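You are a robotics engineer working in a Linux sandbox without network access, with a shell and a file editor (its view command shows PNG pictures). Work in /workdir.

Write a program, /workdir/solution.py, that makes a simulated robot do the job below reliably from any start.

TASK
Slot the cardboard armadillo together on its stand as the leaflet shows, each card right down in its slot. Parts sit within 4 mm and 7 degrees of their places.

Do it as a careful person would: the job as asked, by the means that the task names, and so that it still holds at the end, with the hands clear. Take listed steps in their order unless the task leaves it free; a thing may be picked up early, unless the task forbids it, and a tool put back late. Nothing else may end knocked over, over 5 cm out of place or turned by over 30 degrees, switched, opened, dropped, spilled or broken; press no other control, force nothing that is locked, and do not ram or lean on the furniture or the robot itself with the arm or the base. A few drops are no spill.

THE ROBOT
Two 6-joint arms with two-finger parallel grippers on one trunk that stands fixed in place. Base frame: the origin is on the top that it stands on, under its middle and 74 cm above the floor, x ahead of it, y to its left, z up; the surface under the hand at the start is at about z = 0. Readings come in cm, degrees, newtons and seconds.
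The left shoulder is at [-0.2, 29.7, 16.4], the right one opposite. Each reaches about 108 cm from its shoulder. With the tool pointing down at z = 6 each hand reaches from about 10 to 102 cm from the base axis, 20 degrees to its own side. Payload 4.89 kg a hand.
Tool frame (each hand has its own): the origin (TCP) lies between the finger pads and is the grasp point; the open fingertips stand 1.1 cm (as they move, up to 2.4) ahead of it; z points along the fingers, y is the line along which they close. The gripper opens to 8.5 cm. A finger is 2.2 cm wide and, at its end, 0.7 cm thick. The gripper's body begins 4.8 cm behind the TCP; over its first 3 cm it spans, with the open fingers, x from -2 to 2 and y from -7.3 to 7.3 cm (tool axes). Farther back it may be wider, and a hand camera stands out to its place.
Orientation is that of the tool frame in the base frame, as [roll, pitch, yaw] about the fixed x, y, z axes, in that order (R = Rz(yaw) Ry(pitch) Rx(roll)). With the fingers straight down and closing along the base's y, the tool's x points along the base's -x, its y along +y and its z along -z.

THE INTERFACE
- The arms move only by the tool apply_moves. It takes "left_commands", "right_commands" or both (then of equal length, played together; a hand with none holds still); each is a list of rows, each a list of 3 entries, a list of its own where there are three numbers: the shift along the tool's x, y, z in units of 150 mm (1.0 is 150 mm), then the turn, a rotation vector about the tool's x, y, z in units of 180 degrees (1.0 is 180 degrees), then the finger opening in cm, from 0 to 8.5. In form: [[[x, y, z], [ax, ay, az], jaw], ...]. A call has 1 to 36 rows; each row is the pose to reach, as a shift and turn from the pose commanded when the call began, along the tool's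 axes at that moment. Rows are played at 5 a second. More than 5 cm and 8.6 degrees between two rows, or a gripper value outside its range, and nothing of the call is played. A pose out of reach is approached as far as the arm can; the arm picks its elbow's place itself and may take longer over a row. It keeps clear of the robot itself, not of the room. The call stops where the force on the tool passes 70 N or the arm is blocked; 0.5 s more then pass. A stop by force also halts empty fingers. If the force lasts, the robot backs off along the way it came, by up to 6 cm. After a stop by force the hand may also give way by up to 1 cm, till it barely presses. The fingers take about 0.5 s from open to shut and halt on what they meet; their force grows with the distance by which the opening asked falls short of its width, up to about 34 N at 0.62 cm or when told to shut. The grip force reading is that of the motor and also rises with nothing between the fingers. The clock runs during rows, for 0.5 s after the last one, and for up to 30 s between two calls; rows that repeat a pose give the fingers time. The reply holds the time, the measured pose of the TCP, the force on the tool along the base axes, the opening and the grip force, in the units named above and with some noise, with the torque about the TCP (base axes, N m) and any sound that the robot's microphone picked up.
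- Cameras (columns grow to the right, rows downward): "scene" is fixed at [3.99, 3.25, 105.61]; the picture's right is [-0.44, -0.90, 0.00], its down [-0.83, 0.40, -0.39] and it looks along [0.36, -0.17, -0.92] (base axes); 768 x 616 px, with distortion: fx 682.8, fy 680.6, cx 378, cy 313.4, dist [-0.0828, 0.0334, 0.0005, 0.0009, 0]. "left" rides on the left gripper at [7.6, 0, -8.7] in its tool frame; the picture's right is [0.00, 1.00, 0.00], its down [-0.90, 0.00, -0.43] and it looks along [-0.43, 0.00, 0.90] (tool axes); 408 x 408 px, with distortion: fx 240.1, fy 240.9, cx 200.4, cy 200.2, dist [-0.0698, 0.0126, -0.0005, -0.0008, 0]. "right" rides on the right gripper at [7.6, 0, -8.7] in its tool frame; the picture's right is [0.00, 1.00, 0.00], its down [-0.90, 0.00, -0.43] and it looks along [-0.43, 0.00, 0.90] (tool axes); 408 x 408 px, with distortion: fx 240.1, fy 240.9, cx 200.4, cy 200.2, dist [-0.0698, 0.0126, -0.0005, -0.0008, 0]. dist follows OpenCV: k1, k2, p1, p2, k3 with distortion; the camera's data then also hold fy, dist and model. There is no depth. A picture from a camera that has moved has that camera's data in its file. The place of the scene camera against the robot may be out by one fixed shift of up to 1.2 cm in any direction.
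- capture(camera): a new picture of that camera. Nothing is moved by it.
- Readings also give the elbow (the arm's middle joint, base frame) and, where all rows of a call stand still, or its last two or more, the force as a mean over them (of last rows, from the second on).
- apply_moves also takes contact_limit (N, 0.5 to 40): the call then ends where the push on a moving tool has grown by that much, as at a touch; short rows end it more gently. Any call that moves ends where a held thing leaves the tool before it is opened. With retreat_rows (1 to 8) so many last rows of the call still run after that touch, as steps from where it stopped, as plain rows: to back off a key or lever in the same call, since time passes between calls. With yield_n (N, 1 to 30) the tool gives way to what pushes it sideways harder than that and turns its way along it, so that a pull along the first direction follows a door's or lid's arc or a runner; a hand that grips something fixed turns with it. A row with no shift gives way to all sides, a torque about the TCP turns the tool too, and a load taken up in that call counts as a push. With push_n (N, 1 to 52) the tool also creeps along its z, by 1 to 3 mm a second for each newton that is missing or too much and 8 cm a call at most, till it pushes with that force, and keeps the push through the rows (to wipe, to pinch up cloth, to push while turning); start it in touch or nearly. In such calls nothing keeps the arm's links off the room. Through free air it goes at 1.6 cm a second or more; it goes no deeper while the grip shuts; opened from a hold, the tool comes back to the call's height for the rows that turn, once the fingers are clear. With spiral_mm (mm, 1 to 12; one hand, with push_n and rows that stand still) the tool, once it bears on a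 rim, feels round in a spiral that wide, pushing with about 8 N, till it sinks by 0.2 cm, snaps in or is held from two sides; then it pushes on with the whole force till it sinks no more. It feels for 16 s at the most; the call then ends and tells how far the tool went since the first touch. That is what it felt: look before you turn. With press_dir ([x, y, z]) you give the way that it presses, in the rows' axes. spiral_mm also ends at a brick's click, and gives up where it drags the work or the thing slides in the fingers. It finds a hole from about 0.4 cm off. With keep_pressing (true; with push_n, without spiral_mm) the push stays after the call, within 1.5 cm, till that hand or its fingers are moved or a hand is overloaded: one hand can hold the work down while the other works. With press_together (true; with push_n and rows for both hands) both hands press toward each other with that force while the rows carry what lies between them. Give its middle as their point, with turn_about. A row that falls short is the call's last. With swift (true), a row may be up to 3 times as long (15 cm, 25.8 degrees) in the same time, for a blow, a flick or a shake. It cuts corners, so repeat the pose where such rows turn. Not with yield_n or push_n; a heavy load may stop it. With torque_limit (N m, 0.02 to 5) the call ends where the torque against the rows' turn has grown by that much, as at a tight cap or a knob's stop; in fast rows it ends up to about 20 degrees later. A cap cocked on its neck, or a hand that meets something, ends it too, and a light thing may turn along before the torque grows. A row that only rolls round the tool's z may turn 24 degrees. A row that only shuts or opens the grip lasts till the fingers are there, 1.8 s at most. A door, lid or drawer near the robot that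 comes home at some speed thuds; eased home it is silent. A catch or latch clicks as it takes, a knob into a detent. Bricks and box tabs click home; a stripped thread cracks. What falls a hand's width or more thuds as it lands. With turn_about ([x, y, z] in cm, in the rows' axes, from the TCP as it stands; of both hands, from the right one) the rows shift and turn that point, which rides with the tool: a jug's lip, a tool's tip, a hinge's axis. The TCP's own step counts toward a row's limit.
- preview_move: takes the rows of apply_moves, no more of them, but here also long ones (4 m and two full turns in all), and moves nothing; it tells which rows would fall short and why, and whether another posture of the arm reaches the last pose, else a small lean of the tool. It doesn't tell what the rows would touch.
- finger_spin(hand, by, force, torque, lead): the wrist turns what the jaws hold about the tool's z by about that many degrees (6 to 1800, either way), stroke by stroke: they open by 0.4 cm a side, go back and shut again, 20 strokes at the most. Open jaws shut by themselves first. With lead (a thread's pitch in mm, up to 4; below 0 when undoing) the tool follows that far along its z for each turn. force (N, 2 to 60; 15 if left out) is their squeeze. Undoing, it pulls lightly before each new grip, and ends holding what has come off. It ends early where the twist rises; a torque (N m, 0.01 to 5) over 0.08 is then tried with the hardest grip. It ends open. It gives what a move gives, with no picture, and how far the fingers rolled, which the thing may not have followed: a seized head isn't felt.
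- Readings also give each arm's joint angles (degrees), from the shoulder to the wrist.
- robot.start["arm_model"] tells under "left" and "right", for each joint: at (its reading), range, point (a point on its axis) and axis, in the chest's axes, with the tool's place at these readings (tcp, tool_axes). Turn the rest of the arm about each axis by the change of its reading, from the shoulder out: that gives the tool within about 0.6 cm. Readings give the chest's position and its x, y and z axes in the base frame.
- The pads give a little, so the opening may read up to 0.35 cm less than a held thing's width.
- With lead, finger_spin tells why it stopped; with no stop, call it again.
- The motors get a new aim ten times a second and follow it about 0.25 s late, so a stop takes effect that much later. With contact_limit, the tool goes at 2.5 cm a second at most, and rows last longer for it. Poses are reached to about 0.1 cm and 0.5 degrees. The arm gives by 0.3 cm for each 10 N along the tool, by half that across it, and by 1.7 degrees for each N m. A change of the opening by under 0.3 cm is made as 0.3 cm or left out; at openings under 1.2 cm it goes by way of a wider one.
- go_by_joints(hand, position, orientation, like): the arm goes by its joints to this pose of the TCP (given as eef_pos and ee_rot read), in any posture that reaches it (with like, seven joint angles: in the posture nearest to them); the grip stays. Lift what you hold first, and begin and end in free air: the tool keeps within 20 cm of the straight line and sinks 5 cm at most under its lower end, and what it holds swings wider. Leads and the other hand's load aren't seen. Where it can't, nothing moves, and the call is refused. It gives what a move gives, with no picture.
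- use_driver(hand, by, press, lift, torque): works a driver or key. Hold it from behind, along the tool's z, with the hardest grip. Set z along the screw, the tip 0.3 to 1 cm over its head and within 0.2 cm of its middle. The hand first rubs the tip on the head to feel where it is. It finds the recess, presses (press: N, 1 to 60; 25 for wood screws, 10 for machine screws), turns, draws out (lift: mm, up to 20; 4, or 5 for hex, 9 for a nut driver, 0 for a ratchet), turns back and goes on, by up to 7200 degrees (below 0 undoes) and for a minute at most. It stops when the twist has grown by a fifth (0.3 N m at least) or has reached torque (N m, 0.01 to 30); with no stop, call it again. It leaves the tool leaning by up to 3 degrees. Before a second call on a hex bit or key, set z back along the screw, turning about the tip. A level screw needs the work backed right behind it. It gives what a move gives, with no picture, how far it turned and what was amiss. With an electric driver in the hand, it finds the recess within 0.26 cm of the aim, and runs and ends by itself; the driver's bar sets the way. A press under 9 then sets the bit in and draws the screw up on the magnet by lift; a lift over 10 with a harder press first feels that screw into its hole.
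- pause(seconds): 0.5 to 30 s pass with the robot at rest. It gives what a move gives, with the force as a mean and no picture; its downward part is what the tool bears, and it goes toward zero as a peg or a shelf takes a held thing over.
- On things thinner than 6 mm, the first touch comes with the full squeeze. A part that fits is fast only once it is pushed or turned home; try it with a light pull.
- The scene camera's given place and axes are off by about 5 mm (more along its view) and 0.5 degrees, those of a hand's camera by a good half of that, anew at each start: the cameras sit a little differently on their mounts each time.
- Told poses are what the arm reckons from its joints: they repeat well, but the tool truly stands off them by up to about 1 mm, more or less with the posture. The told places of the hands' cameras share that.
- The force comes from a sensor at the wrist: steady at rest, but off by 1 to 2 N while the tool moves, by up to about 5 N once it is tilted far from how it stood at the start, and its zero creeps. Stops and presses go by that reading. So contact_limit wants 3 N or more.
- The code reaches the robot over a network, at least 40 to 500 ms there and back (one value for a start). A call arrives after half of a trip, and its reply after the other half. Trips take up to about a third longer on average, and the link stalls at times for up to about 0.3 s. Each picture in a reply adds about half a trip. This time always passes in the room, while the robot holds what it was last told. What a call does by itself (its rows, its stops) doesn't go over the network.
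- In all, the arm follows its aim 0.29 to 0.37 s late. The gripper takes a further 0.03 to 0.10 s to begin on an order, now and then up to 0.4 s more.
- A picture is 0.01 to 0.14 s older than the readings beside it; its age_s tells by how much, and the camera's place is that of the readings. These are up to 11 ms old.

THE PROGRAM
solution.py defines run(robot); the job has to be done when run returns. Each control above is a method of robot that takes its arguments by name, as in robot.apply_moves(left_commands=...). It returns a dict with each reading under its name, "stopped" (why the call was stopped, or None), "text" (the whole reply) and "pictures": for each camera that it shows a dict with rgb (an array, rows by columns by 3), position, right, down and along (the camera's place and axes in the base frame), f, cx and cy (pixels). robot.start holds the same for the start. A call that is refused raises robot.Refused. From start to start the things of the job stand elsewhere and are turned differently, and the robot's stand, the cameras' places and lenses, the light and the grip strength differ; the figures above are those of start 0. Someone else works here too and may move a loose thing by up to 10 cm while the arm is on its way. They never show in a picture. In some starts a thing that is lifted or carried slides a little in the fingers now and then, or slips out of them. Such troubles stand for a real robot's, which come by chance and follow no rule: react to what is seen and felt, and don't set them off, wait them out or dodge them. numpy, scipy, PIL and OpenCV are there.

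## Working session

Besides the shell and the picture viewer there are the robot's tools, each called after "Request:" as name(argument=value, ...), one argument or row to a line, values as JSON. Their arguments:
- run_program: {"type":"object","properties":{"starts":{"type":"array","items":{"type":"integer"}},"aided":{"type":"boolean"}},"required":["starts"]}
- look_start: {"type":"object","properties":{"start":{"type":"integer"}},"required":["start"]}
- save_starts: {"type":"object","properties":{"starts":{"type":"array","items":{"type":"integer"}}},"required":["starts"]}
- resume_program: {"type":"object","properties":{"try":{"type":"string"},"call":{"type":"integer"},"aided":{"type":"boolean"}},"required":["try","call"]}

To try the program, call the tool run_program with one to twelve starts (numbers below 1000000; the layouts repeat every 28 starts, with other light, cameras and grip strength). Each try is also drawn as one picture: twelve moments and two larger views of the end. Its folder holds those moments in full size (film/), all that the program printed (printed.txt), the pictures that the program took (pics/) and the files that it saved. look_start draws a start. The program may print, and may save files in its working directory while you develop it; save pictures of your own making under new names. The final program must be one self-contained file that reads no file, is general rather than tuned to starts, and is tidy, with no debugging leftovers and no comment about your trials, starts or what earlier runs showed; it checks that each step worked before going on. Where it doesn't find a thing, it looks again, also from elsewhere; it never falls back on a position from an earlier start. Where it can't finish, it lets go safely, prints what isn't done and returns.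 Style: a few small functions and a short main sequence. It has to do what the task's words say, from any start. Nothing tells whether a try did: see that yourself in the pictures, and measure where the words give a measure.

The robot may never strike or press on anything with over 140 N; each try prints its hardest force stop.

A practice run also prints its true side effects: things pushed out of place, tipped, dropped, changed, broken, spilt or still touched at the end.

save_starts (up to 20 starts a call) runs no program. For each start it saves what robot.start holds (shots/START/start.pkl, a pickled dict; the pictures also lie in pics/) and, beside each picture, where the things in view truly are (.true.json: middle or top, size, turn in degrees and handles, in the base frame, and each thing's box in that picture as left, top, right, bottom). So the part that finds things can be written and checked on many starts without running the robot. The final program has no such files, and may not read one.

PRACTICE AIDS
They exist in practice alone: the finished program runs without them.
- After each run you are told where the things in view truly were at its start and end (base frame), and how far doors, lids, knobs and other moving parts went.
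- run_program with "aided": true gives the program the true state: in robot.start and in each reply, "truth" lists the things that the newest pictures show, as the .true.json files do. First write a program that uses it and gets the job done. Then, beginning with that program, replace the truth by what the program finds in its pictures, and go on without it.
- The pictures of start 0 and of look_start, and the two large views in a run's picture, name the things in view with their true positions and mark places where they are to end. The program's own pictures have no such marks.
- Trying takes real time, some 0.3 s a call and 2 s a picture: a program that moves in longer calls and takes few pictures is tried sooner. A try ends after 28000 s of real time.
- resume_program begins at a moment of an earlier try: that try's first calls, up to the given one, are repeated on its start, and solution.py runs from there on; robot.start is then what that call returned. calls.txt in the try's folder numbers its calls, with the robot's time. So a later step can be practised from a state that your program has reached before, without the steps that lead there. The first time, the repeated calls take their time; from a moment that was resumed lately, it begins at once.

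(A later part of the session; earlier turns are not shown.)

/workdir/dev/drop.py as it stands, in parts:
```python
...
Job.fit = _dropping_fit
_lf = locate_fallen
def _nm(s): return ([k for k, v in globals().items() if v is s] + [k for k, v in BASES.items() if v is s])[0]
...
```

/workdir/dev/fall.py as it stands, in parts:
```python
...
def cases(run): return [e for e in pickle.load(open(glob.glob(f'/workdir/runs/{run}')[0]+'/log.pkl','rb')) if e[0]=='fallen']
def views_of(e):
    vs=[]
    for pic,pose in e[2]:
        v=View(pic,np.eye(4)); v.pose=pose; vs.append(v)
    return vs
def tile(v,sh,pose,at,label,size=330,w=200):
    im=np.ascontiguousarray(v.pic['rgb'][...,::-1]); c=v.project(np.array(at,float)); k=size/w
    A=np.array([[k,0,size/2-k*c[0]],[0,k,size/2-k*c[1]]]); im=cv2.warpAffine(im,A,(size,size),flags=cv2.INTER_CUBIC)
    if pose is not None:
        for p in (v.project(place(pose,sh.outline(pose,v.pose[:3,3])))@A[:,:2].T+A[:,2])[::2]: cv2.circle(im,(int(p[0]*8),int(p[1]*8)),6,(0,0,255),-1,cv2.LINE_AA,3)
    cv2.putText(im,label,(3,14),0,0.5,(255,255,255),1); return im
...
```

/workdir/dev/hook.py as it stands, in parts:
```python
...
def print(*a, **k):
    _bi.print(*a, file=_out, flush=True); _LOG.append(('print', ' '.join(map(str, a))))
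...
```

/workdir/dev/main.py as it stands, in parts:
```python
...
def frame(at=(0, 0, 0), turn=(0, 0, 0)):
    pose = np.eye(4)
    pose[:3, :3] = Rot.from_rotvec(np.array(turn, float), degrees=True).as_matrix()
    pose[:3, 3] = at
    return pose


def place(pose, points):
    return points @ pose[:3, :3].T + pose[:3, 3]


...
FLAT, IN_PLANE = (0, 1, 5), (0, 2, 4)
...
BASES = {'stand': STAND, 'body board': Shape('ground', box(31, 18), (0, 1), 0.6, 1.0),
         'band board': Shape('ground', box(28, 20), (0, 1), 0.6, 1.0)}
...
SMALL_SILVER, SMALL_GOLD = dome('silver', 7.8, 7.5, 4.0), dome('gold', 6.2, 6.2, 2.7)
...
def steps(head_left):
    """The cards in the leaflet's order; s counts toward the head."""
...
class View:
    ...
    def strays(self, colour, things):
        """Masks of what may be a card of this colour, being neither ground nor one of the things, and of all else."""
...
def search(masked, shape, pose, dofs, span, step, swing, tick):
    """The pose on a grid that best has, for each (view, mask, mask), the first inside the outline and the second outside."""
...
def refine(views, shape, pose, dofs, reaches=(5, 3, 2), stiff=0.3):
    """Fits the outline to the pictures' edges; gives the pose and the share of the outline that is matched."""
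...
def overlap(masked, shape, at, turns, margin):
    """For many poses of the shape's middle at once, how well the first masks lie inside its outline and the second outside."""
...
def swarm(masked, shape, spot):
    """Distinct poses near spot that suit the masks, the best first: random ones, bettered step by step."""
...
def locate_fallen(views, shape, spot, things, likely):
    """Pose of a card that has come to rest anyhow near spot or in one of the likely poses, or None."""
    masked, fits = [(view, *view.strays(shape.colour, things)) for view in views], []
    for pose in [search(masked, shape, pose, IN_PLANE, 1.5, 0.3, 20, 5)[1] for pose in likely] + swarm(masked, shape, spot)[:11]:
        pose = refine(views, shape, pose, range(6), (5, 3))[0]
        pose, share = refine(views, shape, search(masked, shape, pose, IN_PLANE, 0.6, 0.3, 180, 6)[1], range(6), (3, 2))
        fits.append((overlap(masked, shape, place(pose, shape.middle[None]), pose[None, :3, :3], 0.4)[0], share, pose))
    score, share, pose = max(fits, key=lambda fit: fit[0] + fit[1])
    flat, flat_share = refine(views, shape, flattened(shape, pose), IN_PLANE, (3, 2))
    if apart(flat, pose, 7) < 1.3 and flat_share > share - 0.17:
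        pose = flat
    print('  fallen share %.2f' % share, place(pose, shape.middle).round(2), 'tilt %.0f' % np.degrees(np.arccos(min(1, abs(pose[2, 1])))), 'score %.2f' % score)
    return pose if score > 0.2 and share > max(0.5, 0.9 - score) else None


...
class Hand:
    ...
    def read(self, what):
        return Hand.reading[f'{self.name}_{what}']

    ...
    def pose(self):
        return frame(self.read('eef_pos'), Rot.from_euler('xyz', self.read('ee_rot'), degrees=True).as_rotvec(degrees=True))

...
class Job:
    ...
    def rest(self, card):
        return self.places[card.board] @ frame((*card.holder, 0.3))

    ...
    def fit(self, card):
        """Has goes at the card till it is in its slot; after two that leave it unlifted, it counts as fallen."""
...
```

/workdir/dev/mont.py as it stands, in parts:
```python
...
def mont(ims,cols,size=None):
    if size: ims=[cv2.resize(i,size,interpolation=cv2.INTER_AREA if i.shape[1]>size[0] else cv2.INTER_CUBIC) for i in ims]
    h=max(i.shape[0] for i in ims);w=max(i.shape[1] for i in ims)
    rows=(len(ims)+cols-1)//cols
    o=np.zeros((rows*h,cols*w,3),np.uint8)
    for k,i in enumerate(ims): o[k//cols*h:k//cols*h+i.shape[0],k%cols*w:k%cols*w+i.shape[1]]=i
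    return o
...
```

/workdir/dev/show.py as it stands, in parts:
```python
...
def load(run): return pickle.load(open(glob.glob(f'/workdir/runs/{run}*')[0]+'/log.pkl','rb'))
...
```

View /workdir/view/a.png

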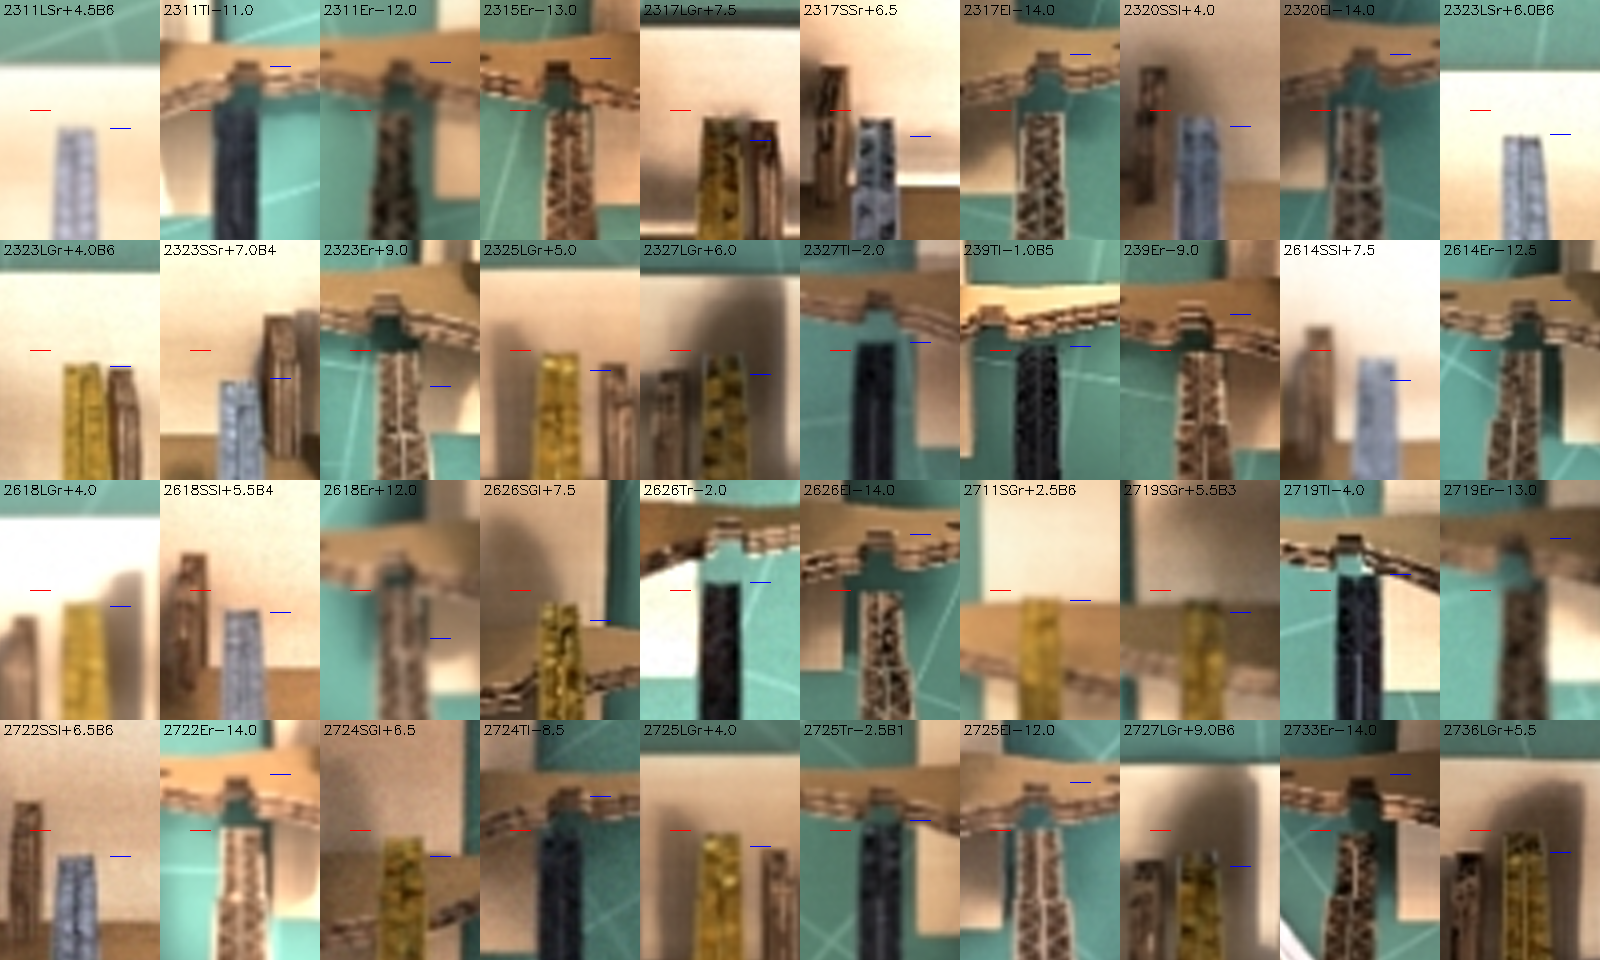

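```bash
cd /workdir/dev; python3 - <<'E'
d=open('drop.py').read(); i=d.index('_lf = locate_fallen'); tail=d[i:]
open('drop.py','w').write(d[:i]); open('hook.py','a').write(tail)
E
cat > mkcase.py <<'E'
from fall import *
def rebuild(run,board_name,shape_name,gone):
    L=pickle.load(open(f'/workdir/runs/{run}/log.pkl','rb')); out=[]; cur=[]; fix={}
    for e in L:
        if e[0]=='fit' and e[2]=='locate' and len(e[5][0])==96: board=e[7][0]
        if e[0]=='fit' and e[2]=='locate_fallen' and len(cur)<4: cur.append((e[3],e[4]))
        if e[0]=='print' and e[1].startswith('  fallen'):
            T=[('band board',board)]
            for c in steps(True)[3:10]:
                r=board@frame((*c.holder,0.3)); T.append(('HOLDER',r@frame((0,0,.65))))
                if c.name==shape_name: rest=r; sh=c.shape
                elif c.name not in gone: T.append(([k for k,v in vars(M).items() if v is c.shape][0],r))
            out.append(('fallen',[k for k,v in vars(M).items() if v is sh][0],cur,rest[:2,3],T,[rest],None,None)); cur=[]
    return out
if __name__=='__main__':
    C=rebuild('032_start22','band board','first small silver band',['large silver band','first large gold band','second large gold band'])[:6]
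    pickle.dump(C,open('/tmp/case22.pkl','wb')); ims=[]
    for e in C[:1]+C[2:3]:
        vs=views_of(e); T=[((BASES[n] if n in BASES else getattr(M,n)),p) for n,p in e[4]]
        for v in vs: ims.append(tile(v,SMALL_SILVER,e[5][0],(32.4,-17.1,4),''))
        for v in vs:
            v.pic=dict(v.pic); v.pic['rgb']=(np.dstack([v.strays('silver',T)[0],v.mat,v.blue])*255).astype(np.uint8); ims.append(tile(v,SMALL_SILVER,e[5][0],(32.4,-17.1,4),''))
    cv2.imwrite('/workdir/view/a.png',mont(ims,4))
E
python3 mkcase.py
```

```text
(no output)
```

View /workdir/view/a.png

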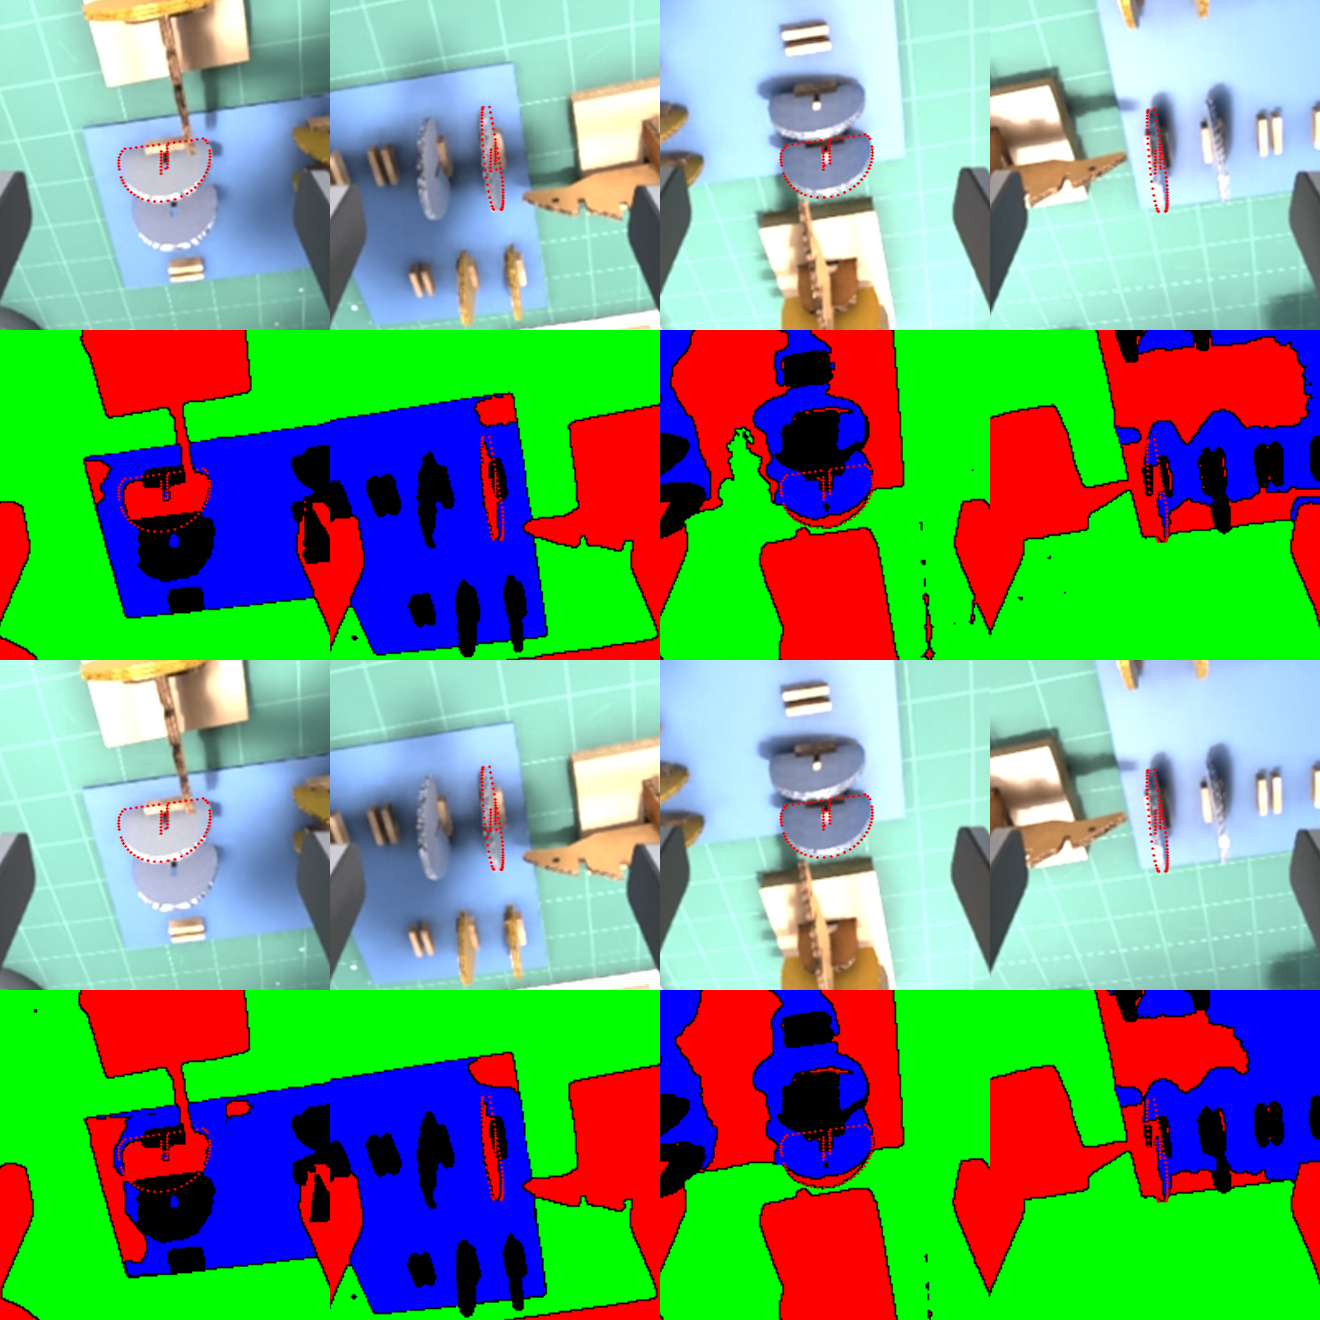

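```bash
cd /workdir/dev; python3 - <<'E'
p='/workdir/dev/main.py'
s=open(p).read()
a=s.index("    masked, fits = [(view, *view.strays(shape.colour, things))"); b=s.index("    flat, flat_share = refine(views")
s=s[:a]+'''    masked = [(view, *view.strays(shape.colour, things)) for view in views]
    guesses = [search(masked, shape, pose, IN_PLANE, 1.5, 0.3, 20, 5)[1] for pose in likely] + swarm(masked, shape, spot)[:11]
    guesses = [search(masked, shape, refine(views, shape, pose, range(6), (5, 3))[0], IN_PLANE, 0.6, 0.3, 180, 6)[1] for pose in guesses]
    fits = [refine(views, shape, pose, range(6), (3, 2)) for pose in (*likely, *guesses)]
    scores = [overlap(masked, shape, place(pose, shape.middle[None]), pose[None, :3, :3], 0.4)[0] for pose, _ in fits]
    score, (pose, share) = max(zip(scores, fits), key=lambda fit: fit[0] + fit[1][1])
'''+s[b:]
s=s.replace("return pose if score > 0.2 and share > max(0.5, 0.9 - score) else None","return pose if share > 0.5 and share + score > 0.9 else None")
open(p,'w').write(s)
E
cat > t_likely.py <<'E'
from fall import *
from multiprocessing import Pool
def one(a):
    tag,e=a; cv2.setNumThreads(1); sh=getattr(M,e[1]); vs=views_of(e); T=[((BASES[n] if n in BASES else getattr(M,n)),p) for n,p in e[4]]
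    masked=[(v,*v.strays(sh.colour,T)) for v in vs]; o=''
    for p in e[5]:
        q,s=refine(vs,sh,p,range(6),(3,2)); sc=overlap(masked,sh,place(q,sh.middle[None]),q[None,:3,:3],0.4)[0]
        o+=' %.2f+%.2f%s'%(s,sc,'*' if e[6] is not None and norm(place(e[6],sh.middle)-place(q,sh.middle))<0.6 else '')
    return tag+' '+e[1][0]+e[1].split('_')[-1][0]+o
if __name__=='__main__':
    J=[('c22',e) for e in pickle.load(open('/tmp/case22.pkl','rb'))]
    for d in sorted(glob.glob('/workdir/runs/026*')): J+=[(d[-2:],e) for e in cases(d[14:])]
    print(' | '.join(Pool(2).map(one,J)))
E
python3 t_likely.py
```

```text
c22 SS 0.84+0.26 | c22 SS 0.76+0.25 | c22 SS 0.81+0.27 | c22 SS 0.66+0.17 | c22 SS 0.70+0.31 | c22 SS 0.84+0.31 | 10 LG 0.22+0.03 0.22+0.00 | 10 SS 0.22+0.03 0.34+0.04 | 14 LG 0.22+0.00 0.22+0.00 | 14 LG 0.27+0.03 0.28+0.01 | 14 LG 0.09+0.01 0.28+0.03 | 14 LG 0.01+0.01 0.35+0.00 | 14 SS 0.14+0.02 0.32+0.00 | 14 SS 0.05+0.01 0.22+0.00 | 14 SS 0.08+0.02 0.22+0.00 | 14 SS 0.07+0.03 0.26+0.00 | 14 SG 0.23+0.00 0.39+0.00 | 14 SG 0.04+0.00 0.25+0.00 | 18 LL 0.65+0.42* 0.35+0.01 | 18 SG 0.87+0.48* 0.07+0.00 | 18 EE 0.17+0.00 0.29+0.01 | 18 EE 0.05+0.00 0.27+0.00 | 18 EE 0.10+0.00 0.30+0.00 | 21 SG 0.88+0.48* 0.14+0.01 | 26 SG 0.37+0.03 0.35+0.01 | 26 SG 0.11+0.01 0.28+0.02 | t6 LL 0.37+0.07 0.33+0.02 | t6 LL 0.27+0.00 0.36+0.02 | t6 SS 0.01+0.00 0.20+0.03 | t6 SG 0.00+0.02 0.29+0.00 | t6 SG 0.41+0.00 0.29+0.00 | t6 SG 0.36+0.00 0.28+0.00 | t6 SG 0.36+0.00 0.36+0.00 | t6 SG 0.31+0.01 0.07+0.00 | t6 SG 0.31+0.00 0.09+0.00
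```

```bash
cd /workdir; cat dev/mk.sh; cat dev/mkd.sh; wc -l dev/main.py
```

```text
#!/bin/sh
cd /workdir; cat dev/main.py dev/hook.py > solution.py; python3 -c "import ast;ast.parse(open('solution.py').read())"
#!/bin/sh
# mkd.sh SEED P_FIRST P_REST
cd /workdir; (cat dev/main.py dev/hook.py; echo "SEED, P_FIRST, P_REST = $1, $2, $3"; cat dev/drop.py) > solution.py; python3 -c "import ast;ast.parse(open('solution.py').read())"
983 dev/main.py
```

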